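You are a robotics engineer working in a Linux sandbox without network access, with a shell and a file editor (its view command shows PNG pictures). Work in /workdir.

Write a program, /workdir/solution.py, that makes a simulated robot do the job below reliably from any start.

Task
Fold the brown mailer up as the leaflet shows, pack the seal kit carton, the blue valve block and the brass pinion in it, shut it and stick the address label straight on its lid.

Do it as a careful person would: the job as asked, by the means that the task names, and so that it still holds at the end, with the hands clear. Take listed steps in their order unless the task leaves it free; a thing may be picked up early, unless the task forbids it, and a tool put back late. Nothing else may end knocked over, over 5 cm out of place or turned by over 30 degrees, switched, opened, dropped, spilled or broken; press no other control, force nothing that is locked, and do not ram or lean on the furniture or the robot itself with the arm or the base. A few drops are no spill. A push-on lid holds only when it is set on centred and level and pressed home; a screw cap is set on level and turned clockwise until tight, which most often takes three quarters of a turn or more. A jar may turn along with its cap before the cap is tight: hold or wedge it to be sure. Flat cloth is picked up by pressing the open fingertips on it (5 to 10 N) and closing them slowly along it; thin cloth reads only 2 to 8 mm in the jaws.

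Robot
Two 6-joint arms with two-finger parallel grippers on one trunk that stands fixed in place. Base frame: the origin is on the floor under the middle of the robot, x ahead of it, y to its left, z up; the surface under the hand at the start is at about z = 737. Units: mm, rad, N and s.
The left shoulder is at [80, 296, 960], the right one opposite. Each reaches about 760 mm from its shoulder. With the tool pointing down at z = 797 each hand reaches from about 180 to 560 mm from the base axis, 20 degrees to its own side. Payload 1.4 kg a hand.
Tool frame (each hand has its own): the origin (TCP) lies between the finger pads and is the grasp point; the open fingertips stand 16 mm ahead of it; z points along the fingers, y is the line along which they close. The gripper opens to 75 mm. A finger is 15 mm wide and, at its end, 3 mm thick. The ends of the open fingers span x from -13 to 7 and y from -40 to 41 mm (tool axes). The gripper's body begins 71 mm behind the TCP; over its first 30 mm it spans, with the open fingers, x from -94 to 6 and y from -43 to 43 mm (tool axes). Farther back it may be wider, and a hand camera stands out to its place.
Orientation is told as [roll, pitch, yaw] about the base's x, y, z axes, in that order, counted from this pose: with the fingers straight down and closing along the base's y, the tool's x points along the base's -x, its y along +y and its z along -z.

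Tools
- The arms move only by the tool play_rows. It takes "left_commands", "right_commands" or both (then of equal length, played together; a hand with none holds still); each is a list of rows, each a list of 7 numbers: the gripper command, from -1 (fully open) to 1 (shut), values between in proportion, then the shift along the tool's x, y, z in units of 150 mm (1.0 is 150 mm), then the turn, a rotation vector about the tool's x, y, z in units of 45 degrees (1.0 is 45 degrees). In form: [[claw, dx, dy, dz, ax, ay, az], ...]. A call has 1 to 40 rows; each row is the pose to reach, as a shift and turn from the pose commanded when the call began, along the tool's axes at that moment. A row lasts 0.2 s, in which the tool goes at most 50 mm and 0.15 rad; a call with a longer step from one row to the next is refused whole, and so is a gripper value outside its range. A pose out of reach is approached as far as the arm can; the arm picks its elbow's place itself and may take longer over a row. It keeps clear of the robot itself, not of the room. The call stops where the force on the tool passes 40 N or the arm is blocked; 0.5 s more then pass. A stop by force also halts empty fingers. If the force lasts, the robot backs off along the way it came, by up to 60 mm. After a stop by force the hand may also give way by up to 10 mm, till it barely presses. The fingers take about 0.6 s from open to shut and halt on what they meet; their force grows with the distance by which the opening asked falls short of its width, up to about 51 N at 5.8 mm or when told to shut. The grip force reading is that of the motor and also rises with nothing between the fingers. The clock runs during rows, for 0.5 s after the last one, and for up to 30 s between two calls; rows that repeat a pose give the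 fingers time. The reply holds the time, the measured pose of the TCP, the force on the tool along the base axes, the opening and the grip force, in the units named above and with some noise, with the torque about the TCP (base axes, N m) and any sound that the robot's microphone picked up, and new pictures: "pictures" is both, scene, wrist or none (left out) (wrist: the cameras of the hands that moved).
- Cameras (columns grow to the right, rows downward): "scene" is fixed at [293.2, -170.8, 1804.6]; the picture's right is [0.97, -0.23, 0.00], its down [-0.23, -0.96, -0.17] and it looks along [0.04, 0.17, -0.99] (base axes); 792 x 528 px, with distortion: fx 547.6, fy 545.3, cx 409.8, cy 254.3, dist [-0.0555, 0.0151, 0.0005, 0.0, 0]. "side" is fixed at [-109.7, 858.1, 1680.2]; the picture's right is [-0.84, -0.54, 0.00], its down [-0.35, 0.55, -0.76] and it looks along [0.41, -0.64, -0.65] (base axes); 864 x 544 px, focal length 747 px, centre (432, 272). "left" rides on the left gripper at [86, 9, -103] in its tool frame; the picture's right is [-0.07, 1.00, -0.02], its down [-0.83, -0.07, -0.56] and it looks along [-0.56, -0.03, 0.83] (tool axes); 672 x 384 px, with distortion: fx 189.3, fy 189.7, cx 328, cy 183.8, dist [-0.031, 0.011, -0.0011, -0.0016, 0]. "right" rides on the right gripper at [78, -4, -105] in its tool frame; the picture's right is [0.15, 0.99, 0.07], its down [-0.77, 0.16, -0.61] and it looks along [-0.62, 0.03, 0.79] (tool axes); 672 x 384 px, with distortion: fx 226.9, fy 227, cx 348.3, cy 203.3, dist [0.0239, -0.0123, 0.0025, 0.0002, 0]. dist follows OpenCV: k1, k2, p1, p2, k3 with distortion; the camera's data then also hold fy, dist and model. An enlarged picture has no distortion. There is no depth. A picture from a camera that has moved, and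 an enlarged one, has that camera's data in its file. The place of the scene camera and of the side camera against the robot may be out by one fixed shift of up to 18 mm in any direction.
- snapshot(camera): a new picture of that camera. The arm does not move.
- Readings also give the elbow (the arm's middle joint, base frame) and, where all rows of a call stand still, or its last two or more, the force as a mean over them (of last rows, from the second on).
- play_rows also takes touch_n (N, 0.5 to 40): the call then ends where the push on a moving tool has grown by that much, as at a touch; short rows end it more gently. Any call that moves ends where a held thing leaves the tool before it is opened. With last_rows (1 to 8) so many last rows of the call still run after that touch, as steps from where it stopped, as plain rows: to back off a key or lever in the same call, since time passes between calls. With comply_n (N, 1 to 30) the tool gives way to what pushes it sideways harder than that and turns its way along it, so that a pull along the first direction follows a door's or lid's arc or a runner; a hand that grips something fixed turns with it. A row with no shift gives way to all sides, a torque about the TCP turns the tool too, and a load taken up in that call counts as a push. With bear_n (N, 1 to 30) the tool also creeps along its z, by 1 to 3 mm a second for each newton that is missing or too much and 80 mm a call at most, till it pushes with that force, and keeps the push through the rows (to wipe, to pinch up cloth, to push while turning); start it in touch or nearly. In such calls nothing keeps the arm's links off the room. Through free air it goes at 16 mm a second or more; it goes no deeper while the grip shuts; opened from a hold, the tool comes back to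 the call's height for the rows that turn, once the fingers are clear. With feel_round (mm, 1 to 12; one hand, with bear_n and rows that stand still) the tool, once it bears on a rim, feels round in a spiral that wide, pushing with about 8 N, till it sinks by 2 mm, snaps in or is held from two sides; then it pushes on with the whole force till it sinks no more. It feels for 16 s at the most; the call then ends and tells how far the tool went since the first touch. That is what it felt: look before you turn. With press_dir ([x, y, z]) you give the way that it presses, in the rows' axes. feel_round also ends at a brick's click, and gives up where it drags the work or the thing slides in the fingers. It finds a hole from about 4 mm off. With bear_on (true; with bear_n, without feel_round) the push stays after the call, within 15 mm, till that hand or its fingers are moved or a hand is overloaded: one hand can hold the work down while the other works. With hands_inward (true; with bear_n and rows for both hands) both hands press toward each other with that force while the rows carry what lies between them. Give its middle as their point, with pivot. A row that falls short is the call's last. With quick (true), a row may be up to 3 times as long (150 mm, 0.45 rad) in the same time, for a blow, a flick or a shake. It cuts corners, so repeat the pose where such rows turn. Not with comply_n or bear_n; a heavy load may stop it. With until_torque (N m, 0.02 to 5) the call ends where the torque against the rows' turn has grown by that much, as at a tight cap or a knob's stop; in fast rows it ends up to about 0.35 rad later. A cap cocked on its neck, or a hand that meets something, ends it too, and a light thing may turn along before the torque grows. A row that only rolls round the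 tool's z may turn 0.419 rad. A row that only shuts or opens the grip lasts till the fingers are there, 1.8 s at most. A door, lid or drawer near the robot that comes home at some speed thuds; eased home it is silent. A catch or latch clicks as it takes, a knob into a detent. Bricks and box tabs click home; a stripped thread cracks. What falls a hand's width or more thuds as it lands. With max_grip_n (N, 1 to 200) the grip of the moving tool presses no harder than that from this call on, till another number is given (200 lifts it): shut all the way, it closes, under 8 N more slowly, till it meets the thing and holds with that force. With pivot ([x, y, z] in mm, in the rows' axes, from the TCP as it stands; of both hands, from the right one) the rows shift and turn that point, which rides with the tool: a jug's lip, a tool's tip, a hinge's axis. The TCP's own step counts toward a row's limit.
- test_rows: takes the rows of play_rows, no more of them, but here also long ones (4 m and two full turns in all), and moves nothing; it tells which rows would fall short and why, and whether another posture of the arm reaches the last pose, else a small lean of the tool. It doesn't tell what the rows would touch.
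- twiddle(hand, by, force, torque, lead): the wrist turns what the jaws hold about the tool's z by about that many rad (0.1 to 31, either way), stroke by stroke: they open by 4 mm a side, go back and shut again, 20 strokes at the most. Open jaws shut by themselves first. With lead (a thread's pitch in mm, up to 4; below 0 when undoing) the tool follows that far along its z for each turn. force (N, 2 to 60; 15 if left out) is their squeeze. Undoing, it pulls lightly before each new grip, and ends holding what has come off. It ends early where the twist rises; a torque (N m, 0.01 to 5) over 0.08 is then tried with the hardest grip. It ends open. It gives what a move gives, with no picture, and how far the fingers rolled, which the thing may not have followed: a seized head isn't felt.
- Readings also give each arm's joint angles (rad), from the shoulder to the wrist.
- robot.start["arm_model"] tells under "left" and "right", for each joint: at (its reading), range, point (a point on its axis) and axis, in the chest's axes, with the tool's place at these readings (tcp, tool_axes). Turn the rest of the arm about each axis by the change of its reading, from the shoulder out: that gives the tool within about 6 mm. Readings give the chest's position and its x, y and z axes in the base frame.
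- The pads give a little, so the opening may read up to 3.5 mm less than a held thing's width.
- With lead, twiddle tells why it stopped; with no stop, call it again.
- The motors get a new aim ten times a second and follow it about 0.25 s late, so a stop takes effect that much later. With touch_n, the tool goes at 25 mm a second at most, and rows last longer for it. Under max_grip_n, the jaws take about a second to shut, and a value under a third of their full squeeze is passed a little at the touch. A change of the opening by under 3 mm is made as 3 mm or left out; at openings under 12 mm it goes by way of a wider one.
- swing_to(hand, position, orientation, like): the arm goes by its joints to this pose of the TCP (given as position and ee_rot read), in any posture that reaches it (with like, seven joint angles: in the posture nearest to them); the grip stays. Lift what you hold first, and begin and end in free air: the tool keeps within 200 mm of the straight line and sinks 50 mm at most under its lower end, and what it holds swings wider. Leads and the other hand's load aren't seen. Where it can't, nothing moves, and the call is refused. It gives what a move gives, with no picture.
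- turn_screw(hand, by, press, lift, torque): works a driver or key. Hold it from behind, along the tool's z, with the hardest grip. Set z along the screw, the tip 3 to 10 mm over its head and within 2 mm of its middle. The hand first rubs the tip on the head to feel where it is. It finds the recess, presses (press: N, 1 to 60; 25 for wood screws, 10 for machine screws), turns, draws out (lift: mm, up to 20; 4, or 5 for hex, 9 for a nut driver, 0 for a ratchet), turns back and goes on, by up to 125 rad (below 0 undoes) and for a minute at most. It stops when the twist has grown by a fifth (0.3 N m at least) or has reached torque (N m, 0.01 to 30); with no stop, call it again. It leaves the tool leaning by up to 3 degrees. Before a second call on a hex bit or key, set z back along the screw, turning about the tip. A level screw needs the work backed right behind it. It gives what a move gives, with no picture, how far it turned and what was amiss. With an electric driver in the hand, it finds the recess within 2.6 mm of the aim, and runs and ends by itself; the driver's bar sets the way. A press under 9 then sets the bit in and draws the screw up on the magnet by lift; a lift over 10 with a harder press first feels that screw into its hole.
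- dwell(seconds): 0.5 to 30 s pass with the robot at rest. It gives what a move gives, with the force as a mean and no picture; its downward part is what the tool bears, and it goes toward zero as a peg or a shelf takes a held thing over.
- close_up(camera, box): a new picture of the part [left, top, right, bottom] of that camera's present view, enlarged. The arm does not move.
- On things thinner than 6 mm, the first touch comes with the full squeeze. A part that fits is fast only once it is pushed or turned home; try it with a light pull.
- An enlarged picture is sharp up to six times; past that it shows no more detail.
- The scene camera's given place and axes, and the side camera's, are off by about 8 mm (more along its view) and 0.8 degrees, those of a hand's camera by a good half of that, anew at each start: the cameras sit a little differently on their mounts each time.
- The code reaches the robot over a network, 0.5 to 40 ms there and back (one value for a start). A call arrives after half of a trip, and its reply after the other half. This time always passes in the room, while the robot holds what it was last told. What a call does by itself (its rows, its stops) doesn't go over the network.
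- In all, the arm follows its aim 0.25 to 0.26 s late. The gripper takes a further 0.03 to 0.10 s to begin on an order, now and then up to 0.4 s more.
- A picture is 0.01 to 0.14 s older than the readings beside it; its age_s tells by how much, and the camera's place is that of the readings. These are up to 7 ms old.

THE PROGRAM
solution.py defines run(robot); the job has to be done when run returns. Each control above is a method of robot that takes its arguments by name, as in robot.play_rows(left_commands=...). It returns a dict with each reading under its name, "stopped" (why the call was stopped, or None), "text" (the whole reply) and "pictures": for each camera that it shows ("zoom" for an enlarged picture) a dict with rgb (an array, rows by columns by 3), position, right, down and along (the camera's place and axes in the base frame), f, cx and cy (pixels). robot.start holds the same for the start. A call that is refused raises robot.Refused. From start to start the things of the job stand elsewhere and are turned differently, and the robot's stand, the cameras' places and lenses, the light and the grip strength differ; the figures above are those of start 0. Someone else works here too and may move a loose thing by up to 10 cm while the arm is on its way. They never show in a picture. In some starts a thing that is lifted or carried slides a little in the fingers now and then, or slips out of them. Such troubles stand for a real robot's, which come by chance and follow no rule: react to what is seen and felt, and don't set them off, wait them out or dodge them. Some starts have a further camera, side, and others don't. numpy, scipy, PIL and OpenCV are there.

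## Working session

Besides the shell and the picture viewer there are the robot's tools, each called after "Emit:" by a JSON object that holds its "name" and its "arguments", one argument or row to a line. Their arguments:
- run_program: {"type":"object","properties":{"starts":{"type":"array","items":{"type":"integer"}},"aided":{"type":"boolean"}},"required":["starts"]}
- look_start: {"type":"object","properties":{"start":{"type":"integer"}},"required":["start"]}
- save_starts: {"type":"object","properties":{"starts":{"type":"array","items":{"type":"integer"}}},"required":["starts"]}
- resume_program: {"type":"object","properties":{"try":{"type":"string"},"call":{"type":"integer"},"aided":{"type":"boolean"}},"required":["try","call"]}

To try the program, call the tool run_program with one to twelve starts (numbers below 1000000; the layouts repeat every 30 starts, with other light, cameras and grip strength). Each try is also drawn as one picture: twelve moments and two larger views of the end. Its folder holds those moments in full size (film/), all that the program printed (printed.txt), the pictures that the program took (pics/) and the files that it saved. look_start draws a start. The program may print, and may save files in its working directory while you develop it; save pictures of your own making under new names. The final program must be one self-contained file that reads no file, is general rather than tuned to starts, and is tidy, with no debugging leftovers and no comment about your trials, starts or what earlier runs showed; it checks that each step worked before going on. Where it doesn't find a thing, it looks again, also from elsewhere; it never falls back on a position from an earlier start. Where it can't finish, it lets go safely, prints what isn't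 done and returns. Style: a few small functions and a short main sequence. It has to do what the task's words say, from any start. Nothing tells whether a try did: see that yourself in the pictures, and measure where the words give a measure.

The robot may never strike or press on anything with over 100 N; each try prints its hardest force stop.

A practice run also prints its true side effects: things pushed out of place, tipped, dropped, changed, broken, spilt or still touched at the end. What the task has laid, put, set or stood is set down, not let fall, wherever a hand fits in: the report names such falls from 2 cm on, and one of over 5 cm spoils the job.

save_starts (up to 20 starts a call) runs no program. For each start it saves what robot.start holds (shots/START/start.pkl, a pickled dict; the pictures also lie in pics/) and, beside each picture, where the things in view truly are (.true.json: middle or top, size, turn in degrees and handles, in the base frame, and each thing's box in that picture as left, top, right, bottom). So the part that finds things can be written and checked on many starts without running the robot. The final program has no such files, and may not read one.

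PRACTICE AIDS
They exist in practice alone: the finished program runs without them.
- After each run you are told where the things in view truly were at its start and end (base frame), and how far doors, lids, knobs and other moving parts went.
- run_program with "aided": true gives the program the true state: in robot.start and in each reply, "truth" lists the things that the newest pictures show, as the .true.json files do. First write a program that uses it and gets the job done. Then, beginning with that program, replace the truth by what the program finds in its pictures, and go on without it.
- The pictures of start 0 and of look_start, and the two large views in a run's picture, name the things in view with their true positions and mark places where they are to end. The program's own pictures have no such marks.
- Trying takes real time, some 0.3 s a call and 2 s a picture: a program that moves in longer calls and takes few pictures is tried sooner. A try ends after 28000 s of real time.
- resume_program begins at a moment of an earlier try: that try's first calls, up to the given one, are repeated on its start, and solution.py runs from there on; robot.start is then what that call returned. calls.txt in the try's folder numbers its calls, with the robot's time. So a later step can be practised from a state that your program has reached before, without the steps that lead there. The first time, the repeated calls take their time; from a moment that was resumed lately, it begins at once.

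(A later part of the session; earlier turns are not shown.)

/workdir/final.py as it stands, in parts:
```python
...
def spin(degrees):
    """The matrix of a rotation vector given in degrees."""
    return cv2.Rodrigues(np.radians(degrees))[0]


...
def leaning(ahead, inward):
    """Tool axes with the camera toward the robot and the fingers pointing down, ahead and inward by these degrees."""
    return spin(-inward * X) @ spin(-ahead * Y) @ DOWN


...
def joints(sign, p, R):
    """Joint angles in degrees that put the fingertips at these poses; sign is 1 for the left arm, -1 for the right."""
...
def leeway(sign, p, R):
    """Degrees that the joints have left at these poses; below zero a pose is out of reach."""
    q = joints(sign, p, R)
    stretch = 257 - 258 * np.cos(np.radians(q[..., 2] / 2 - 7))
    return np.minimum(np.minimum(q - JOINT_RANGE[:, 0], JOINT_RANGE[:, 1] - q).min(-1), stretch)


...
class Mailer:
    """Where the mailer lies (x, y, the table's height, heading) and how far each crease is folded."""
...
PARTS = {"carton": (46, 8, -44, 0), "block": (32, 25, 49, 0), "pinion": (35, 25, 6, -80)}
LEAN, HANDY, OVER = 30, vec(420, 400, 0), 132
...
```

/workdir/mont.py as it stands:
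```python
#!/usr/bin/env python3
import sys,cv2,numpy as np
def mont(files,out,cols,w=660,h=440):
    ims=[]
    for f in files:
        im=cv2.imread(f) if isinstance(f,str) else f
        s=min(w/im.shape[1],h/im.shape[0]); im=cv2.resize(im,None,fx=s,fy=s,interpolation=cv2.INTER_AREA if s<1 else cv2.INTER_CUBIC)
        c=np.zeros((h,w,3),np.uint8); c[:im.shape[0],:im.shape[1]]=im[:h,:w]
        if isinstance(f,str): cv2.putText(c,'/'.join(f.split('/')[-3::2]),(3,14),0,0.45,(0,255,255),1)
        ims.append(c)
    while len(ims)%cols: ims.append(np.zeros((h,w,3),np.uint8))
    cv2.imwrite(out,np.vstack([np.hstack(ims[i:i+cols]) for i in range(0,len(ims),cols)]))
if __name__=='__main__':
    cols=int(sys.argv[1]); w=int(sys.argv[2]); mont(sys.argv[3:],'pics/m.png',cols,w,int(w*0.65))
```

```bash
cd /workdir && for s in 366 375 378; do echo == $s; ls runs/134_start$s; ls runs/134_start$s/pics | sort -V | tail -n 24 | tr '\n' ' '; echo; tail -n 32 runs/134_start$s/calls.txt | cut -c1-170; done
```

```text
== 366
calls.txt
film
film.png
pics
printed.txt
solution.py
430_zoom.json 430_zoom.png 431_zoom.json 431_zoom.png 432_zoom.json 432_zoom.png 436_left.json 436_left.png 442_zoom.json 442_zoom.png 443_zoom.json 443_zoom.png 449_zoom.json 449_zoom.png 453_left.json 453_left.png 460_scene.json 460_scene.png 462_left.json 462_left.png 465_left.json 465_left.png 467_zoom.json 467_zoom.png 
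395 648.6 s play_rows
396 648.6 s snapshot
397 650.2 s play_rows
398 653.7 s play_rows
399 654.7 s play_rows
400 657.6 s play_rows
401 657.7 s close_up
402 657.8 s close_up
403 661.4 s play_rows
404 665.3 s play_rows
405 668.1 s play_rows
406 669.4 s play_rows
407 671.6 s swing_to
408 671.6 s close_up
409 673.5 s swing_to
410 674.6 s play_rows
411 675.6 s play_rows
412 675.6 s snapshot
413 677.2 s play_rows
414 681.4 s play_rows
415 683.7 s play_rows
416 684.9 s play_rows
417 685.6 s play_rows
418 687.1 s swing_to
419 687.1 s snapshot
420 695.3 s swing_to
421 695.3 s snapshot
422 700.4 s swing_to
423 701.8 s swing_to
424 701.9 s snapshot
425 706.6 s swing_to
426 707.6 s close_up
== 375
calls.txt
film
film.png
pics
printed.txt
solution.py
594_scene.json 594_scene.png 596_left.json 596_left.png 599_left.json 599_left.png 602_right.json 602_right.png 611_scene.json 611_scene.png 613_left.json 613_left.png 616_left.json 616_left.png 619_right.json 619_right.png 628_scene.json 628_scene.png 630_left.json 630_left.png 633_left.json 633_left.png 636_right.json 636_right.png 
563 1080.1 s play_rows
564 1083.0 s play_rows
565 1085.7 s play_rows
566 1087.0 s play_rows
567 1089.4 s swing_to
568 1089.4 s snapshot
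569 1098.4 s swing_to
570 1098.4 s snapshot
571 1103.8 s swing_to
572 1105.2 s swing_to
573 1105.3 s snapshot
574 1110.3 s swing_to
575 1112.0 s swing_to
576 1112.0 s snapshot
577 1117.5 s swing_to
578 1121.2 s swing_to
579 1122.1 s play_rows
580 1124.5 s play_rows
581 1127.5 s play_rows
582 1130.0 s play_rows
583 1131.3 s play_rows
584 1133.7 s swing_to
585 1133.7 s snapshot
586 1142.7 s swing_to
587 1142.7 s snapshot
588 1148.2 s swing_to
589 1149.6 s swing_to
590 1149.6 s snapshot
591 1154.7 s swing_to
592 1156.4 s swing_to
593 1156.4 s snapshot
594 1161.7 s swing_to
== 378
calls.txt
film
film.png
pics
printed.txt
solution.py
434_zoom.json 434_zoom.png 435_zoom.json 435_zoom.png 436_zoom.json 436_zoom.png 440_left.json 440_left.png 445_zoom.json 445_zoom.png 446_zoom.json 446_zoom.png 453_zoom.json 453_zoom.png 457_left.json 457_left.png 464_scene.json 464_scene.png 466_left.json 466_left.png 469_left.json 469_left.png 471_zoom.json 471_zoom.png 
402 652.3 s play_rows
403 652.3 s snapshot
404 653.9 s play_rows
405 657.2 s play_rows
406 658.1 s play_rows
407 662.5 s play_rows
408 662.5 s close_up
409 662.7 s close_up
410 666.3 s play_rows
411 670.1 s play_rows
412 672.9 s play_rows
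413 674.2 s play_rows
414 676.4 s swing_to
415 676.5 s close_up
416 678.8 s swing_to
417 679.9 s play_rows
418 680.9 s play_rows
419 680.9 s snapshot
420 682.5 s play_rows
421 686.6 s play_rows
422 689.1 s play_rows
423 690.3 s play_rows
424 691.0 s play_rows
425 693.0 s swing_to
426 693.0 s snapshot
427 700.9 s swing_to
428 700.9 s snapshot
429 705.8 s swing_to
430 707.2 s swing_to
431 707.2 s snapshot
432 712.0 s swing_to
433 713.0 s close_up
```

```bash
cd /workdir && cat src/motion.py
```

```text
def to(p=None, R=None, gap=None, force=0 * X, speed=150, wait=0):
    """A waypoint of the fingertips and the force they press with there; a pose or gap left out stays."""
    return p, R, gap, force, speed, wait


def landing(p, force):
    """Waypoints that set the fingertips down softly and then press."""
    return to(p + 12 * Z, speed=90), to(p - 8 * Z, speed=34), to(p, force=-force * Z)


class Hand:
    """One arm. `at` and `axes` tell where its fingertips are; `p`, `R`, `gap` and `push` what they were told."""

    def __init__(self, side, reading):
        self.side, self.sign = side, 1 if side == "left" else -1
        self.error = np.zeros(17)  # joint zeros, shift and tilt of the shoulder, shift and turn of the camera
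        self.rest = vec(0, 540 * self.sign, 960), attitude(-Z, -Y * self.sign)
        self.read(reading)
        self.gap, self.pinching = self.width, False
        self.relax()

    def read(self, reading):
        R = Rotation.from_euler("xyz", reading[self.side + "_ee_rot"]).as_matrix() @ DOWN
        self.reading = reading[self.side + "_position"] + R @ TIP, R
        self.width = reading[self.side + "_grip_width"]

    def relax(self):
        self.aim, self.push = self.reading, 0 * X
        self.contact = 0 * X  # from the fingertips to where the hand presses, in its own axes
        self.p, self.R = self.true(*self.aim)

    @property
    def at(self):
        return self.true(*self.reading)[0]

    @property
    def axes(self):
        return self.true(*self.reading)[1]

    @property
    def parked(self):
        return np.linalg.norm(self.p - self.rest[0]) < 20

    @property
    def force(self):
        """What the fingertips press with, reckoned from how far the joints are bent."""
        q = joints(self.sign, *self.reading)
        points, axes = chain(self.sign, q)
        return np.linalg.pinv(np.cross(axes, self.reading[0] - points) / STIFFNESS[:, None]) @ (joints(self.sign, *self.aim) - q)

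    def true(self, p, R):
        """The true pose that goes with one read from the motors."""
        p, R = bent(self.sign, p, R, self.error[:6])
        root, tilt = shoulder(self.sign), spin([*self.error[9:11], 0])
        return root + self.error[6:9] + tilt @ (p - root), tilt @ R

    def aim_for(self, p, R, force):
        """The pose to tell the motors, so that the soft joints press with `force` at the true pose (p, R)."""
        root, tilt = shoulder(self.sign), spin([*self.error[9:11], 0])
        p, R = root + (p - root - self.error[6:9]) @ tilt, tilt.T @ R
        points, axes = chain(self.sign, joints(self.sign, p, R))
        return bent(self.sign, p, R, np.cross(axes, p + R @ self.contact - points) @ force / STIFFNESS - self.error[:6])

    def order(self, p, R, gap, force):
        """The same, but kept off the robot's chest."""
        p, R = self.aim_for(p, R, force)
        return p + max(0, 11 - outside(p + skin(gap) @ R.T, *CHEST)) * X, R

    def steps(self, waypoints, start=None):
        """One (place, axes, gap, force) for each row along the waypoints."""
        steps = [start or (self.p, self.R, self.gap, self.push)]
        for *goal, speed, wait in waypoints:
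            p, R, gap, force = steps[-1]
            p1, R1, gap1, force1 = (old if new is None else new for old, new in zip(steps[-1], goal))
            turn = Rotation.from_matrix(R.T @ R1).as_rotvec(degrees=True)
            (a, A), (b, B) = self.aim_for(p, R, force), self.aim_for(p1, R1, force1)
            count = max(np.linalg.norm(p1 - p) / (0.2 * speed), np.linalg.norm(b - a) / 35,
                        Rotation.from_matrix(A.T @ B).magnitude() / 0.12, abs(gap1 - gap) / 25, 1)
            for k in np.linspace(0, 1, int(np.ceil(count)) + 1)[1:]:
                steps.append((p + (p1 - p) * k, R @ spin(turn * k), gap + (gap1 - gap) * k, force + (force1 - force) * k))
            steps += steps[-1:] * round(wait / 0.2)
        return steps[1:]

    def room_along(self, waypoints, blocks):
        return min(room(blocks, self.sign, *pose, gap)
                   for p, R, gap, force in self.steps(waypoints, waypoints[0][:4]) for pose in ((p, R), self.aim_for(p, R, force)))

    def row(self, *step):
        (p0, R0), (p, R), gap = self.aim, self.order(*step), step[2]
        shift = (p - R @ TIP - p0 + R0 @ TIP) @ R0 / 150
        turn = Rotation.from_matrix(R0.T @ R).as_rotvec(degrees=True) / 45
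        return [float(v) for v in (np.clip(1 - gap / 37.5, -1, 1), *shift, *turn)]


class Arms:
    def __init__(self, robot):
        self.robot, self.heard = robot, ""
        self.left, self.right = self.hands = [Hand(side, robot.start) for side in ("left", "right")]

    def note(self, reply):
        """Takes the readings from a reply. Whether a thing has left the fingers is judged by their width."""
        self.heard += reply["text"]
        for hand in self.hands:
            hand.read(reply)
            if reply["stopped"]:
                hand.relax()
        if reply["stopped"] and "left the tool" not in reply["stopped"]:
            raise Failed(reply["stopped"])
        if any(float(mm) > 18 for mm in re.findall(r"short by ([\d.]+) mm", reply["text"])):
            raise Failed("a pose was out of reach")
        for hand in self.hands:
            if hand.pinching and (hand.gap or hand.width < 0.8):
                hand.pinching = False
                if not hand.gap:
                    raise Failed("the card has slipped out of the fingers")

    def swing(self, hand, p, R, detour=True):
        """Goes through free air by the joints."""
        place, axes = aim = hand.order(p, R, hand.gap, 0 * X)
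        angles = Rotation.from_matrix(axes @ DOWN).as_euler("xyz")
        try:
            self.note(self.robot.swing_to(hand=hand.side, position=(place - axes @ TIP).tolist(), orientation=angles.tolist()))
        except self.robot.Refused as refusal:
            if not detour:
                raise Failed(refusal) from None
            for pose in (vec(300, 380 * hand.sign, 940), DOWN), (p, R):
                self.swing(hand, *pose, detour=False)
        hand.p, hand.R, hand.push, hand.aim = p, R, 0 * X, aim

    def move(self, paths, **options):
        """Plays {hand: waypoints} together."""
        self.play({hand: hand.steps(path) for hand, path in paths.items()}, **options)

    def play(self, steps, **options):
        """Plays {hand: steps}, in as many calls as it takes."""
        count = min(max(map(len, steps.values())), 40)
        part = {hand: steps.get(hand) or hand.steps([to(force=None)]) for hand in self.hands}
        part = {hand: (s + s[-1:] * count)[:count] for hand, s in part.items()}
        try:
            reply = self.robot.play_rows(**{h.side + "_commands": [h.row(*step) for step in s] for h, s in part.items()}, **options)
        except self.robot.Refused as refusal:
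            raise Failed(refusal) from None
        done = max(map(int, re.findall(r"row (\d+)", reply["stopped"] or reply["text"])), default=count)
        if reply["stopped"] or 'short by' in reply["text"]: log('NOTE', done, count, (reply["stopped"] or re.search('(left|right) hand out.*', reply["text"])[0].replace('out of reach, approached as far as the arm can', ''))[:150])  #DEV
        for hand, s in part.items():
            hand.p, hand.R, hand.gap, hand.push = s[done - 1]
            hand.aim = hand.order(*s[done - 1])
        self.note(reply)
        rest = {hand: hand.steps([to(*s[done - 1])] if reply["stopped"] else []) + steps.get(hand, [])[done:] for hand, s in part.items()}
        if any(rest.values()):
            self.play(rest, **options)

    def go(self, hand, *waypoints, **options):
        self.move({hand: waypoints}, **options)

    def settle(self, hand):
        """Makes up for what friction keeps a free hand short of its goal, and returns that much."""
        short = hand.p - hand.at
        self.go(hand, to(hand.p + short))
        return short
```

```bash
cd /workdir && sed -n 200,330p src/bench.py; sed -n 370,402p runs/134_start366/calls.txt | tr '\n' ';'
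```

```text
    def expect(self, condition, complaint):
        pass
370 621.0 s close_up;371 621.1 s close_up;372 621.3 s close_up;373 622.7 s swing_to;374 623.8 s play_rows;375 624.6 s play_rows;376 624.6 s snapshot;377 626.3 s play_rows;378 629.7 s play_rows;379 630.6 s play_rows;380 632.6 s play_rows;381 632.6 s close_up;382 632.8 s close_up;383 636.4 s play_rows;384 637.1 s play_rows;385 638.3 s play_rows;386 641.0 s play_rows;387 642.2 s play_rows;388 644.4 s play_rows;389 644.4 s close_up;390 644.6 s close_up;391 644.6 s close_up;392 644.9 s close_up;393 646.5 s swing_to;394 647.6 s play_rows;395 648.6 s play_rows;396 648.6 s snapshot;397 650.2 s play_rows;398 653.7 s play_rows;399 654.7 s play_rows;400 657.6 s play_rows;401 657.7 s close_up;402 657.8 s close_up;
```

```bash
cd /workdir && cat src/kin.py && grep -n "class Need" -A95 src/*.py | cut -d- -f3- | cut -c1-200
```

```text
import re
from contextlib import suppress
from copy import deepcopy
from functools import partial

import cv2
import numpy as np
from scipy import ndimage
from scipy.spatial import cKDTree
from scipy.spatial.transform import Rotation

X, Y, Z = np.eye(3)
LEVEL = X + Y


class Failed(Exception):
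    """A step could not be done."""


# ---------------------------------------------------------------- geometry

def vec(*a):
    return np.array(a, float)


def unit(v):
    return np.asarray(v) / np.linalg.norm(v, axis=-1, keepdims=True)


def dot(a, b):
    return (a * b).sum(-1)


def spin(degrees):
    """The matrix of a rotation vector given in degrees."""
    return cv2.Rodrigues(np.radians(degrees))[0]


def toward(a, b, degrees):
    """The direction that lies so many degrees from a toward b."""
    return a * np.cos(np.radians(degrees)) + b * np.sin(np.radians(degrees))


def attitude(pointing, camera_side):
    """Tool axes with the fingers along `pointing` and the hand camera toward `camera_side`."""
    z = unit(pointing)
    y = unit(np.cross(z, camera_side))
    return np.column_stack([np.cross(y, z), y, z])


# ---------------------------------------------------------------- arms

DOWN = attitude(-Z, -X)
TIP, WRIST = vec(-2, 0, 16), vec(-42, 0, -182.3)  # the fingertips from the TCP, and the wrist from them
STIFFNESS = vec(1400, 1400, 1400, 175, 175, 175)  # N mm for each degree
CHEST = vec(0, 0, 800), 0, (153, 425, 61)  # a block: its middle, heading and half sizes
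BODY = [CHEST] + [(vec(60, y, 900), 0, (45, 45, 100)) for y in (300, -300)]
JOINT_RANGE = np.array([[-148, 173], [-88, 118], [24, 175], [-88, 88], [-88, 88], [-118, 118]])


def leaning(ahead, inward):
    """Tool axes with the camera toward the robot and the fingers pointing down, ahead and inward by these degrees."""
    return spin(-inward * X) @ spin(-ahead * Y) @ DOWN


def shoulder(sign):
    return vec(60, 300 * sign, 960)


def joints(sign, p, R):
    """Joint angles in degrees that put the fingertips at these poses; sign is 1 for the left arm, -1 for the right."""
    wrist, (x, y, z) = p + R @ WRIST - shoulder(sign), np.moveaxis(R, -1, 0)
    out = unit(wrist * LEVEL)
    across, pitch = out @ spin(-90 * Z), np.arctan2(-z @ Z, dot(z, out))
    r, h = dot(wrist, out) - 20 - 74 * np.cos(pitch), wrist @ Z + 74 * np.sin(pitch)
    upper, fore, d = 264, np.hypot(245, 60), np.clip(np.hypot(r, h), 20, 516.2)
    lift = np.arctan2(r, h) - np.arccos((upper ** 2 + d ** 2 - fore ** 2) / (2 * upper * d))
    elbow = np.pi - np.arccos((upper ** 2 + fore ** 2 - d ** 2) / (2 * upper * fore)) + np.arctan2(60, 245)
    return np.degrees([np.arctan2(out @ Y, out @ X), lift, elbow, pitch - lift - elbow + np.pi / 2,
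                       np.arcsin(dot(z, across)), np.arctan2(dot(x, across), dot(y, across))]).T


def chain(sign, q):
    """A point on each joint's axis, and the axes."""
    pan = spin(q[0] * Z)
    upper, fore, wrist = (pan @ spin(a * Y) for a in np.cumsum(q[1:4]) - (0, 90, 90))
    links = [shoulder(sign), pan @ (20, 0, 0), upper @ (0, 0, 264), fore @ (245, 0, 60), wrist @ (74, 0, 0), 0 * X]
    return np.cumsum(links, axis=0), np.array([Z, pan @ Y, pan @ Y, pan @ Y, wrist @ Z, wrist @ spin(q[4] * Z) @ X])


def bent(sign, p, R, bends):
    """Where a pose of the fingertips gets to when the joints turn on by `bends`."""
    points, axes = chain(sign, joints(sign, p, R))
    for point, axis, bend in zip(points[::-1], axes[::-1], bends[::-1]):
        turn = spin(axis * bend)
        p, R = point + turn @ (p - point), turn @ R
    return p, R


def leeway(sign, p, R):
    """Degrees that the joints have left at these poses; below zero a pose is out of reach."""
    q = joints(sign, p, R)
    stretch = 257 - 258 * np.cos(np.radians(q[..., 2] / 2 - 7))
    return np.minimum(np.minimum(q - JOINT_RANGE[:, 0], JOINT_RANGE[:, 1] - q).min(-1), stretch)


def skin(gap):
    """Points on a hand and its camera, from the fingertips and in the hand's axes."""
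    half = [(x, gap / 2 + y, -d) for d, y, xs in ((0, 2, (-6, 6)), (36, 10, (-38, 8)), (72, 26, (-92, -43, 8))) for x in xs]
    half += [(8, 44, -105), (-94, 44, -105), (108, 12, -138), (96, 12, -122), (94, 12, -153), (-12, 30, -200), (-72, 30, -200)]
    return np.vstack([half, np.multiply(half, (1, -1, 1))])


def outside(points, middle, heading, half):
    """How far the nearest of the points is from an upright block."""
    return (abs((points - middle) @ spin(heading * Z)) - half).max(-1).min(-1)


def room(blocks, sign, p, R, gap):
    """The leeway of the joints or, where that is less, half of the mm that hand and wrist motor have to spare beside the blocks."""
    points, wrist = p[..., None, :] + skin(gap) @ np.swapaxes(R, -1, -2), p + R @ WRIST
    motor = wrist + 77 * unit(np.cross(R[..., 2], np.cross(Z, wrist - shoulder(sign))))
    spare = [np.minimum(outside(points, *block), outside(motor[..., None, :], *block) - 36) for block in blocks]
    return np.minimum(leeway(sign, p, R), np.min(spare, axis=0) / 2 - 5)
src/find.py:129:class Need:
    """The space that one way of doing a step takes around the mailer, and the place chosen for it."""

    def __init__(self, bench, box, action):
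        rehearsal = Rehearsal(bench, box)
        action(rehearsal)
        self.action, self.fold, self.poses = action, rehearsal.box.fold, list(rehearsal.poses.values())
        grid = box(ground(100 * X, 480, 480, 60).reshape(-1, 3))
        self.outline = box.local(np.vstack([rim(box)[0], grid[covered(box.faces(), box(1e4 * Z), grid)]])) * LEVEL
        halfway = Mailer(0, 0, 0, 0)
        halfway.fold = {name: (box.fold[name] + self.fold[name]) / 2 for name in PANELS}
        self.raised = np.array([60 * Z] + [p for corners, _ in halfway.faces() for p in corners if p[2] > 25])  # flat card fits under the chest
        self.place = None

    def room(self, bench, places):
        R = np.array([spin(heading * Z) for heading in places[:, 3]])
        least = np.minimum(self.spare(bench, places) / 2, outside(places[:, None, :3] + self.raised @ R.swapaxes(1, 2), *CHEST))
        for sign, p, axes, gap in self.poses:
            fit = least > -15
            least[fit] = np.minimum(least[fit], room(bench.blocks, sign, places[fit, :3] + R[fit] @ p, R[fit] @ axes, gap))
        return least

    def spare(self, bench, places):
        """How far the outline stays from what is in its way. It may hang over the table's near edge."""
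        spokes = np.array([self.outline @ spin(heading * Z).T for heading in places[:, 3]])
        edge, overhang = places[:, None, :3] + spokes, (0.3 + abs(self.outline @ Y) / 500) * (67 - spokes @ X).clip(0)
        return np.minimum((bench.inland(edge) + overhang).min(1), outside(edge, *bench.blocks[-1]))

    def route(self, bench, start):
        """Poses from `start` to the chosen place, each moved aside as far as the outline needs, but not under the robot's chest."""
        aside = np.array([(x, y, 0, 0) for x in range(-120, 41, 8) for y in range(-80, 81, 16)])
        poses = np.linspace(start, self.place, int(apart(start, self.place) / 20) + 3)[1:]
        poses[:, 2] = start[2]
        for pose in poses[:-1]:
            moves = aside[pose[0] + aside[:, 0] >= min(start[0], NEAREST)]
            pose += moves[(self.spare(bench, pose + moves).clip(None, 6) - np.linalg.norm(moves, axis=1) / 3).argmax()]
        return poses


def make_plan(bench):
    """Chooses how each step is done and where the mailer lies for it, so that the hands have room and it is seldom moved."""
    z, options = bench.box.pose[2], {}
    places = np.array([(x, y, z, h) for x in range(NEAREST, 451, 10) for y in range(-100, 221, 20) for h in range(-40, 36, 5)])
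    box, cost = Mailer(390, 0, z, 0), apart(places, bench.box.pose) / 100

    def trips(place):
        return apart(places, place) / 40 + 2 * (places != place).any(1)

    for name, (_, _, ways) in STEPS.items():
        needs = [Need(bench, box, way) for way in ways]
        rooms = np.array([need.room(bench, places) for need in needs])
        cost = [(trips(place) + cost).min() for place in places] + 10 * np.exp(-rooms.max(0) / 3) + (apart(places, box.pose) / 180) ** 2
        options[name], box.fold = (needs, rooms, cost), needs[0].fold
    best = cost.argmin()
    for name, (needs, rooms, cost) in reversed(options.items()):
        best = (trips(places[best]) + cost).argmin()
        bench.plan = {name: needs[rooms[:, best].clip(None, 10).argmax()], **bench.plan}
        bench.plan[name].place = places[best]
        bench.plan[name].note = f'{rooms[:, best].max():.0f}' + 'abcd'[rooms[:, best].clip(None, 10).argmax()] * (len(rooms) > 1)  #DEV
    planned(bench)  #DEV


def make_room(bench, name):
    """Slides the mailer to the place chosen for a step, unless it lies well enough."""
    need, slide = bench.plan[name], STEPS[name][0]
    for slack in 2, 2, 2.5, 3, 4, 6:
        here, there = need.room(bench, np.array([bench.box.pose, need.place]))
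        if apart(bench.box.pose, need.place) < (32 if here > min(there - slack, 5) else 2.5 * slack):
            return
        bench.park()
        log('  route', *('(%.0f,%.0f,%.0f)' % tuple(p[[0, 1, 3]]) for p in need.route(bench, bench.box.pose)))  #DEV
        slide(bench, [pose for pose in need.route(bench, bench.box.pose) if abs(pose[3] - bench.box.pose[3]) < 42])
        bench.locate()
    raise Failed("the mailer does not slide to where there is room")


def drag(bench, route, grip=vec(10, 140, 3)):
    """Presses a fingertip of each hand on the mailer and slides it along. The fingers go a quarter farther, as they creep on the card."""
    box, heading = bench.box, (bench.box.pose[3] + route[-1][3]) / 2
    stops = [box] + [Mailer(*box.pose + 1.25 * (pose - box.pose)) for pose in route]
    askew = spin(-heading * Z) * (0.87, 0.87, 1) if abs(heading) > 32 else np.eye(3)

    def stroke(choice):
        p, R = choice
        return [to(box(p + 40 * Z), R, 0), *landing(box(p), 8),
                *(to(b(p), force=3 * unit(b(p) - a(p)) - 8 * Z, speed=300) for a, b in zip(stops, stops[1:]))]

    strokes = {}
    for hand in bench.hands:
        p = askew @ (grip * (1, hand.sign, 1))
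        out = unit((box(p) - shoulder(hand.sign)) * LEVEL)
        choices = [(p + ahead * X, attitude(k * out - Z - 0.2 * hand.sign * Y, side))
                   for ahead in (0, 35) for side in (-X, hand.sign * np.cross(Z, out)) for k in (0, 0.3, 0.6)]
        strokes[hand] = stroke(bench.easiest(hand, choices, stroke)[0])
        bench.travel(hand, *strokes[hand][0][:2])
    bench.move({hand: path[:4] for hand, path in strokes.items()})
```

```bash
cd /workdir && cat > /tmp/r.py <<'E'
import sys; sys.path.insert(0,'/workdir')
from final import *
for name in PARTS:
    _,_,y,h=PARTS[name]
    for pose in [(407,31,739,0),(445,24,742,4),(398,-4,739,-3),(420,4,737,0),(370,1,744,0),(437,-20,750,15),(473,46,736,12)]:
        b=Mailer(*pose); out=[]
        for over in 100,116,132:
            R=b.R@spin(h*Z)@leaning(LEAN,0)
            out.append([round(float(leeway(1,b(0,yy,over),R))) for yy in (180,(180+y)/2,y)])
        print(name,pose,out, joints(1,b(0,180,132),R).round())
E
python3 /tmp/r.py; grep -h "^plan" runs/12[0-9]_*/log.txt runs/11[5-9]_*/log.txt 2>/dev/null | cut -c1-330 | head -8
```

```text
carton (407, 31, 739, 0) [[46, 60, 55], [48, 62, 52], [51, 60, 49]] [-17.   5. 124.  22.   8. -15.]
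carton (445, 24, 742, 4) [[54, 63, 38], [56, 59, 35], [58, 56, 33]] [-18.  10. 117.  24.  11. -19.]
carton (398, -4, 739, -3) [[49, 64, 48], [51, 62, 45], [53, 58, 42]] [-23.   7. 122.  23.  10. -17.]
carton (420, 4, 737, 0) [[51, 65, 42], [53, 61, 40], [55, 58, 37]] [-21.   9. 120.  23.  10. -18.]
carton (370, 1, 744, 0) [[42, 59, 51], [44, 60, 48], [46, 57, 45]] [-25.  -1. 129.  24.  12. -22.]
carton (437, -20, 750, 15) [[54, 51, 14], [56, 47, 11], [55, 44, 9]] [-30.   8. 117.  33.  21. -41.]
carton (473, 46, 736, 12) [[54, 61, 30], [56, 58, 28], [58, 55, 25]] [-16.  11. 117.  24.  13. -24.]
block (407, 31, 739, 0) [[46, 53, 63], [48, 55, 62], [51, 57, 58]] [-17.   5. 124.  22.   8. -15.]
block (445, 24, 742, 4) [[54, 62, 61], [56, 63, 57], [58, 60, 54]] [-18.  10. 117.  24.  11. -19.]
block (398, -4, 739, -3) [[49, 57, 64], [51, 59, 60], [53, 61, 57]] [-23.   7. 122.  23.  10. -17.]
block (420, 4, 737, 0) [[51, 60, 63], [53, 61, 59], [55, 62, 56]] [-21.   9. 120.  23.  10. -18.]
block (370, 1, 744, 0) [[42, 51, 62], [44, 53, 59], [46, 55, 55]] [-25.  -1. 129.  24.  12. -22.]
block (437, -20, 750, 15) [[54, 56, 48], [56, 53, 45], [55, 50, 42]] [-30.   8. 117.  33.  21. -41.]
block (473, 46, 736, 12) [[54, 64, 59], [56, 62, 56], [58, 59, 52]] [-16.  11. 117.  24.  13. -24.]
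pinion (407, 31, 739, 0) [[46, 56, 58], [45, 52, 55], [42, 49, 51]] [ -6.  16. 109.  46. -29.  72.]
pinion (445, 24, 742, 4) [[49, 54, 55], [46, 51, 51], [43, 48, 48]] [ -7.  20. 103.  45. -28.  66.]
pinion (398, -4, 739, -3) [[49, 56, 57], [46, 52, 54], [43, 49, 51]] [-12.  17. 107.  45. -28.  69.]
pinion (420, 4, 737, 0) [[51, 56, 56], [47, 52, 53], [44, 49, 50]] [-10.  19. 106.  44. -28.  67.]
pinion (370, 1, 744, 0) [[53, 58, 61], [50, 56, 58], [46, 52, 54]] [-12.   8. 117.  42. -28.  65.]
pinion (437, -20, 750, 15) [[54, 62, 52], [56, 59, 49], [54, 56, 46]] [-17.   9. 116.  34. -22.  43.]
pinion (473, 46, 736, 12) [[54, 58, 53], [51, 55, 50], [48, 51, 48]] [ -4.  18. 107.  40. -27.  60.]
plan (390,40,-5) 10b 19a 24 16 17 14 13a (430,20,0) 9 39 39 41 9 13 25
plan (360,0,-20) 8b 8d (340,0,0) 11 11 11 11 15c (420,-20,-5) 28 36 43 43 7 13 19
plan (390,20,-5) 10b 18a 25 25 20 14 11a 12 29 34 36 (430,0,0) 9 12 23
plan (340,40,-20) 7b (340,20,-35) 8d (320,60,-5) 9 5 9 9 10c (430,20,0) 16 39 39 41 9 (450,0,10) 6 21
plan (390,-20,5) 9a 17a 25 25 14 20 13b (410,0,0) 25 36 36 36 10 (420,0,15) 7 23
plan (410,0,0) 10a 14a 34 34 8 9 5a 25 34 34 35 7 13 31
plan (390,40,-5) 10b 19a 23 18 17 14 12a (430,20,0) 10 39 39 41 9 13 25
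plan (390,20,-5) 10b 17a 25 25 20 14 11a 11 29 33 36 (430,0,0) 9 12 23
```

```bash
cd /workdir && cat > /tmp/c.py <<'E'
import glob,sys
for d in sorted(glob.glob('runs/134_*')):
    L=[l.split() for l in open(d+'/calls.txt') if l[0].isdigit()]
    t=[float(l[1]) for l in L]; k=''.join({'play_rows':'p','close_up':'c','snapshot':'s','swing_to':'w'}.get(l[3],'?') for l in L)
    import re
    print(d)
    for m in re.finditer('wppsp{4,6}cc',k):
        i=m.end(); print('   ',L[i][0],' '.join(f'{k[j]}{t[j]-t[j-1]:.1f}' for j in range(m.start()+4,min(i+11,len(k)))))
E
python3 /tmp/c.py; ./mont.py 4 400 runs/134_start366/pics/{442,443,449}_zoom.png runs/134_start366/pics/436_left.png
```

```text
runs/134_start357
    344 p1.7 p4.0 p0.9 p2.1 c0.0 c0.2 p4.2 p0.7 p1.2 p3.0 p1.1 p2.7 c0.0 c0.2 c0.0 c0.3 w1.1
    364 p1.7 p3.4 p0.9 p1.7 c0.0 c0.2 p3.5 p0.8 p1.3 p2.7 p1.2 p2.1 c0.0 c0.2 c0.0 c0.2 w1.5
    395 p1.6 p3.9 p1.0 p1.9 c0.0 c0.2 p3.7 p0.9 p1.3 p2.5 p1.1 p4.2 c0.0 c0.1 c0.1 c0.2 w1.5
runs/134_start359
    341 p1.7 p4.2 p0.9 p1.7 c0.1 c0.2 p4.1 p0.8 p1.4 p2.7 p1.1 p2.8 c0.0 c0.2 c0.1 c0.2 w1.3
    361 p1.8 p3.5 p1.0 p2.1 c0.1 c0.1 p3.6 p0.8 p1.3 p2.8 p1.1 p2.2 c0.0 c0.2 c0.1 c0.2 w1.6
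    381 p1.6 p3.3 p1.0 p1.9 c0.1 c0.2 p3.7 p0.8 p1.3 p2.8 p1.1 p4.2 c0.0 c0.2 c0.1 c0.2 w1.5
runs/134_start363
    312 p1.7 p4.4 p0.9 p1.7 c0.0 c0.2 p4.1 p0.8 p1.1 p2.9 p1.1 p2.7 c0.1 c0.1 c0.1 c0.2 w1.2
    332 p1.7 p3.7 p0.9 p2.7 c0.0 c0.2 p3.5 p0.8 p1.3 p2.5 p1.1 p2.2 c0.0 c0.1 c0.1 c0.2 w2.0
    352 p1.6 p3.4 p0.9 p2.1 c0.0 c0.2 p3.7 p0.7 p1.4 p2.5 p1.1 p4.1 c0.1 c0.1 c0.0 c0.2 w2.2
runs/134_start364
    344 p1.7 p3.9 p1.0 p2.5 c0.0 c0.2 p4.2 p0.7 p1.3 p3.0 p1.1 p2.8 c0.1 c0.2 c0.0 c0.2 w1.3
    364 p1.7 p3.5 p0.9 p1.7 c0.1 c0.1 p3.6 p0.7 p1.4 p2.6 p1.1 p2.4 c0.0 c0.2 c0.0 c0.3 w1.4
    384 p1.6 p3.1 p1.0 p2.9 c0.1 c0.1 p3.8 p0.7 p1.3 p2.8 p1.1 p4.2 c0.0 c0.2 c0.0 c0.3 w1.4
runs/134_start366
    363 p1.8 p3.9 p0.9 p3.1 c0.0 c0.2 p4.2 p0.7 p1.2 p2.9 p1.3 p2.7 c0.1 c0.1 c0.1 c0.2 w1.4
    383 p1.7 p3.4 p0.9 p2.0 c0.0 c0.2 p3.6 p0.7 p1.2 p2.7 p1.2 p2.2 c0.0 c0.2 c0.0 c0.3 w1.6
    403 p1.6 p3.5 p1.0 p2.9 c0.1 c0.1 p3.6 p3.9 p2.8 p1.3 w2.2 c0.0 w1.9 p1.1 p1.0 s0.0 p1.6
runs/134_start372
    309 p1.7 p4.2 p0.9 p4.5 c0.1 c0.2 p4.1 p0.7 p1.4 p3.7 p1.2 p2.7 c0.1 c0.1 c0.1 c0.2 w1.4
    329 p1.7 p3.5 p1.0 p2.5 c0.0 c0.2 p3.6 p0.7 p1.3 p2.7 p1.2 p2.1 c0.1 c0.1 c0.1 c0.2 w1.7
    349 p1.5 p3.4 p0.9 p3.7 c0.1 c0.1 p3.8 p0.7 p1.2 p2.9 p1.1 p4.2 c0.0 c0.2 c0.0 c0.2 w1.6
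runs/134_start373
    302 p1.8 p4.0 p0.9 p3.1 c0.0 c0.2 p4.1 p0.7 p1.3 p2.9 p1.1 p2.8 c0.0 c0.2 c0.0 c0.2 w1.4
    322 p1.7 p3.2 p0.9 p2.9 c0.1 c0.1 p3.5 p0.7 p1.4 p2.7 p1.1 p2.1 c0.0 c0.1 c0.1 c0.2 w1.5
    342 p1.5 p3.3 p0.9 p4.2 c0.0 c0.1 p3.8 p0.7 p1.1 p3.1 p1.1 p4.2 c0.0 c0.1 c0.0 c0.2 w1.5
runs/134_start375
    324 p1.7 p4.1 p1.0 p2.5 c0.0 c0.2 p4.1 p0.7 p1.4 p2.7 p1.1 p2.8 c0.0 c0.1 c0.1 c0.2 w1.2
    344 p1.7 p3.1 p1.0 p1.8 c0.0 c0.1 p3.6 p0.7 p1.3 p2.8 p1.1 p2.1 c0.0 c0.2 c0.0 c0.2 w1.5
    364 p1.6 p3.5 p0.9 p3.8 c0.0 c0.1 p3.6 p3.8 p2.7 p1.3 w2.2 c0.0 w2.0 p1.1 p1.0 s0.0 p1.6
runs/134_start378
    370 p1.7 p4.2 p0.9 p1.8 c0.0 c0.2 p4.1 p0.8 p1.1 p2.9 p1.2 p2.7 c0.0 c0.2 c0.0 c0.3 w1.1
    390 p1.7 p3.1 p1.0 p1.7 c0.0 c0.2 p3.6 p0.7 p1.3 p2.6 p1.1 p2.2 c0.0 c0.1 c0.1 c0.2 w1.7
    410 p1.6 p3.3 p0.9 p4.4 c0.0 c0.2 p3.6 p3.8 p2.8 p1.3 w2.2 c0.1 w2.3 p1.1 p1.0 s0.0 p1.6
runs/134_start379
    380 p1.8 p4.1 p1.0 p2.0 c0.0 c0.2 p4.2 p0.7 p1.3 p3.0 p1.1 p2.8 c0.0 c0.1 c0.1 c0.2 w1.4
    400 p1.7 p3.4 p1.0 p2.3 c0.0 c0.2 p3.5 p0.8 p1.3 p2.8 p1.1 p2.1 c0.1 c0.1 c0.1 c0.2 w1.7
    420 p1.6 p3.5 p1.0 p2.7 c0.1 c0.1 p3.8 p0.7 p1.4 p2.5 p1.1 p4.2 c0.0 c0.2 c0.0 c0.3 w1.5
runs/134_start381
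    362 p1.7 p4.0 p0.9 p2.9 c0.0 c0.2 p4.2 p0.7 p1.1 p2.9 p1.2 p2.7 c0.0 c0.2 c0.0 c0.2 w1.1
    382 p1.7 p3.4 p0.9 p1.7 c0.1 c0.1 p3.6 p0.7 p1.3 p2.8 p1.1 p2.1 c0.0 c0.2 c0.0 c0.2 w1.9
    402 p1.5 p3.6 p1.0 p4.5 c0.1 c0.1 p3.8 p0.7 p1.3 p2.8 p1.1 p4.1 c0.1 c0.1 c0.0 c0.2 w1.6
runs/134_start382
    320 p1.8 p4.1 p1.0 p1.7 c0.1 c0.2 p4.2 p0.7 p1.3 p2.6 p1.2 p2.7 c0.1 c0.2 c0.0 c0.3 w1.2
    340 p1.8 p3.3 p1.0 p2.7 c0.1 c0.1 p3.6 p0.8 p1.3 p2.8 p1.1 p2.2 c0.0 c0.2 c0.1 c0.2 w1.7
    360 p1.6 p3.4 p0.9 p2.4 c0.0 c0.2 p3.8 p0.7 p1.2 p2.8 p1.1 p4.2 c0.0 c0.2 c0.1 c0.2 w2.1
```

```bash
cd /workdir && cat > solution.py <<'E'
def run(robot):
    print(robot.start["stopped"]); print(robot.start["text"][:1500])
    robot.snapshot(camera="left"); robot.snapshot(camera="scene")
E
```

```text
(no output)
```

Emit:
{"name": "resume_program", "arguments": {
  "try": "runs/134_start375",
  "call": 364
}}

```text
start 375: the program ran to its end; ended at 602 s after 2 calls; force stops 0; side effects: sp pinion is still touched; picture: runs/135_start375/film.png
truly, at the start (base frame, mm): brown mailer middle [370.0, 93.0, 742.0], turned -89.0 degrees; seal kit carton middle [642.0, 348.0, 748.0], turned 19.0 degrees; brown mailer inside top [374.0, 93.0, 743.0], turned -89.0 degrees; blue valve block middle [472.0, 306.0, 749.0], turned 133.0 degrees; brass pinion middle [410.0, 445.0, 748.0], turned -44.0 degrees; address label middle [349.0, -419.0, 815.0], turned -71.0 degrees; brown mailer right front ear middle [272.0, -45.0, 742.0], turned to -0.0 degrees (shut 90.0, open 0.0); brown mailer left inner wall middle [364.0, 317.0, 742.0], turned to 0.0 degrees (shut 90.0, open 0.0); brown mailer left wall top middle [365.0, 277.0, 742.0], turned to 0.0 degrees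 (shut 90.0, open 0.0); brown mailer left outer wall middle [366.0, 238.0, 742.0], turned to 0.0 degrees (shut 90.0, open 0.0); brown mailer right outer wall middle [374.0, -52.0, 742.0], turned to -0.0 degrees (shut 90.0, open 0.0); brown mailer front wall middle [267.0, 90.0, 742.0], turned to 0.0 degrees (shut 90.0, open 0.0); brown mailer left back ear middle [468.0, 230.0, 742.0], turned to 0.0 degrees (shut 90.0, open 0.0); brown mailer right wall top middle [375.0, -92.0, 742.0], turned to 0.0 degrees (shut 90.0, open 0.0); brown mailer left front ear middle [265.0, 225.0, 742.0], turned to -0.0 degrees (shut 90.0, open 0.0); brown mailer right inner wall middle [376.0, -131.0, 742.0], turned to 0.0 degrees (shut 90.0, open 0.0)
truly, at the end (base frame, mm): brown mailer middle [394.0, 44.0, 742.0], turned -72.0 degrees; seal kit carton middle [448.0, -18.0, 752.0], turned 4.0 degrees; brown mailer inside top [398.0, 45.0, 743.0], turned -72.0 degrees; blue valve block middle [438.0, 72.0, 756.0], turned -176.0 degrees; brass pinion middle [442.0, 36.0, 781.0], turned -121.0 degrees; address label middle [349.0, -419.0, 815.0], turned -71.0 degrees; brown mailer back wall middle [489.0, 75.0, 756.0], turned to 23.4 degrees (shut 90.0, open 0.0); brown mailer right back ear middle [510.0, -30.0, 783.0], turned to 86.0 degrees (shut 90.0, open 0.0); brown mailer front wall middle [329.0, 23.0, 778.0], turned to 86.9 degrees (shut 90.0, open 0.0); brown mailer right front ear middle [392.0, -74.0, 778.0], turned to 77.6 degrees (shut 90.0, open 0.0); brown mailer left back ear middle [443.0, 173.0, 783.0], turned to 85.3 degrees (shut 90.0, open 0.0); brown mailer left inner wall middle [357.0, 157.0, 817.0], turned to 59.4 degrees (shut 90.0, open 0.0); brown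 mailer right outer wall middle [439.0, -94.0, 742.0], turned to 0.3 degrees (shut 90.0, open 0.0); brown mailer left front ear middle [325.0, 132.0, 778.0], turned to 88.9 degrees (shut 90.0, open 0.0); brown mailer lid middle [578.0, 104.0, 796.0], turned to -0.3 degrees (shut 90.0, open 0.0); brown mailer left outer wall middle [353.0, 169.0, 770.0], turned to 50.9 degrees (shut 90.0, open 0.0)
truly, parts that move: brown mailer right front ear turns from 90 (shut) to 0 (open) degrees: -0 at the start, -39.3 to 157.1 on the way, 77.6 at the end; brown mailer left inner wall turns from 90 (shut) to 0 (open) degrees: 0 at the start, -0.6 to 111 on the way, 59.4 at the end; brown mailer left wall top turns from 90 (shut) to 0 (open) degrees: 0 at the start, -1 to 99.6 on the way, 50.5 at the end; brown mailer left outer wall turns from 90 (shut) to 0 (open) degrees: 0 at the start, -5 to 90.3 on the way, 50.9 at the end; brown mailer right outer wall turns from 90 (shut) to 0 (open) degrees: -0 at the start, -0.1 to 4.7 on the way, 0.3 at the end; brown mailer front wall turns from 90 (shut) to 0 (open) degrees: 0 at the start, 0 to 149.8 on the way, 86.9 at the end; brown mailer left back ear turns from 90 (shut) to 0 (open) degrees: 0 at the start, 0 to 156.2 on the way, 85.3 at the end; brown mailer right wall top turns from 90 (shut) to 0 (open) degrees: 0 at the start, -1 to 1 on the way, -0.4 at the end
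None
t: 601.6
left_position: [437.7, 34.1, 796.8]
left_ee_rot: [0.016, -0.562, -1.335]
left_ft_force: [0.6, 0.2, 1.4]
left_torque: [0.03, 0.1, -0.04]
left_grip_width: 34.1
left_finger_force: 24.0
left_joint angles: [0.538, 0.663, 0.0, 1.737, 0.318, 1.192, -0.71]
left_elbow: [217.0, 207.1, 1168.0]
right_position: [1.5, -537.2, 978.0]
right_ee_rot: [-0.044, 0.011, -1.478]
right_ft_force: [-0.1, -1.7, 0.5]
right_torque: [0.01, -0.05, -0.01]
right_grip_width: 30.0
right_finger_force: 0.0
right_joint angles: [-1.737, 0.052, 0.0, 1.782, 1.306, 1.616, -0.258]
right_elbow: [54.1, -333.1, 1224.1]
left joints allow a turn about the tool's z of: [1.222, -2.793]
right joints allow a turn about the tool's z of: [2.443, -1.92]
chest position: [0.0, 0.1, 959.9]
chest axes: [[1.0, 0.0, 0.0], [0.0, 1.0, 0.0], [0.0, 0.0, 1.0]]
```

```bash
cd /workdir && tail -n 8 runs/135_start375/calls.txt; sed -n 358,372p runs/134_start375/calls.txt; grep -n "def leave" -A14 src/*.py | cut -c1-200; grep -h NOTE runs/*/log.txt | sed -E 's/[0-9.]+/N/g' | sort | uniq -c | sort -rn | head -20 | cut -c1-200; ls runs/134_start375/film
```

```text
359 593.0 s play_rows
360 593.9 s play_rows
361 597.7 s play_rows
362 597.7 s close_up
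363 597.8 s close_up
364 601.6 s play_rows
365 601.6 s snapshot
366 601.6 s snapshot
358 591.0 s play_rows
359 594.5 s play_rows
360 595.4 s play_rows
361 599.2 s play_rows
362 599.2 s close_up
363 599.3 s close_up
364 602.9 s play_rows
365 606.7 s play_rows
366 609.4 s play_rows
367 610.7 s play_rows
368 612.9 s swing_to
369 612.9 s close_up
370 614.9 s swing_to
371 616.0 s play_rows
372 617.0 s play_rows
src/fold.py:30:def leave(bench, hand, *waypoints):
src/fold.py-31-    """Takes a hand out of the scene camera's way along these waypoints, or else as best it can."""
src/fold.py-32-    try:
src/fold.py-33-        bench.work(hand, *waypoints, to(*BESIDE))
src/fold.py-34-    except Failed as e:  #DEV
src/fold.py-35-        log('NOTE leave', e); bench.withdraw(hand); bench.park(hand)  #DEV
src/fold.py-36-    except Failed:
src/fold.py-37-        bench.withdraw(hand)
src/fold.py-38-        bench.park(hand)
src/fold.py-39-
src/fold.py-40-
src/fold.py-41-def let_go(bench, hand, gap=None):
src/fold.py-42-    p, back = bench.where(hand), -hand.R[:, 2] @ bench.box.R * (1, hand.sign, 1)
src/fold.py-43-    leave(bench, hand, to(p), to(gap=gap, wait=0.4), to(p + 50 * back + 50 * Z))
src/fold.py-44-
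--
src/shut.py:47:def leave_lid(bench, hand):
src/shut.py-48-    p = bench.where(hand)
src/shut.py-49-    bench.work(hand, to(p), to(gap=18, wait=0.4), to(p + (0, 55, 10), speed=50), to((30, 230, 200), AWAY))
src/shut.py-50-    state(bench, 'left')  #DEV
src/shut.py-51-
src/shut.py-52-
src/shut.py-53-def tuck_in(bench):
src/shut.py-54-    """The right hand bends the tuck flap round while the left one holds the lid; together they bring it in behind the front wall."""
src/shut.py-55-    holder, hand = bench.left, bench.right
src/shut.py-56-
src/shut.py-57-    def pushing(lid, tuck, force):
src/shut.py-58-        along, normal = toward(Z, -X, lid + tuck), toward(-X, -Z, lid + tuck)
src/shut.py-59-        R = attitude((np.interp(lid + tuck, (90, 170), (0.1, 0.6)), -0.6, -1), Y)
src/shut.py-60-        return to(HINGE + 129 * toward(Z, -X, lid) + 52 * along - 3 * normal - 24 * Y, R, 0, force * normal, 70)
src/shut.py-61-
     44 NOTE N N stopped in row N (left hand): the held thing left the tool; the commanded pose is now the measured one
     43 NOTE N N right hand : row N (row N: the arm would meet the robot's body; short by N mm and N rad)
     24 NOTE N N left hand : row N (row N: joint N at its end (N is at the shoulder); short by N mm and N rad)
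     13 NOTE N N right hand : row N (row N: the arm can't take that pose from this posture; short by N mm and N rad)
      9 NOTE N N stopped in row N (left hand): the force on the tool passed its limit at N N (the readings are from after the stop); the commanded pose is now the mea
      9 NOTE N N left hand : row N (row N: the arm can't take that pose from this posture; short by N mm and N rad)
      8 NOTE N N right hand : row N (row N: joint N at its end (N is at the shoulder); short by N mm and N rad)
      6 NOTE N N left hand : row N (row N: the arm would meet the robot's body; short by N mm and N rad)
      4 NOTE N N stopped in row N (right hand): the arm was blocked; the commanded pose is now the measured one
      4 NOTE N N stopped in row N (right hand): the arm was blocked (arm near the robot's body); the commanded pose is now the measured one
      3 NOTE N N stopped in row N (right hand): the held thing left the tool; the commanded pose is now the measured one
      3 NOTE N N stopped in row N (right hand): the force on the tool passed its limit at N N (the readings are from after the stop); the commanded pose is now the me
      3 NOTE N N left hand : row N (row N: the arm would meet the other arm; short by N mm and N rad)
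      2 NOTE leave a pose was out of reach
      1 NOTE N N stopped in row N (right hand): the force on the tool passed its limit at N N (the readings are from after the stop); the commanded pose is now the m
00_0s.png
01_44s.png
02_117s.png
03_163s.png
04_232s.png
05_364s.png
06_559s.png
07_670s.png
08_753s.png
09_836s.png
10_1000s.png
11_1162s.png
```

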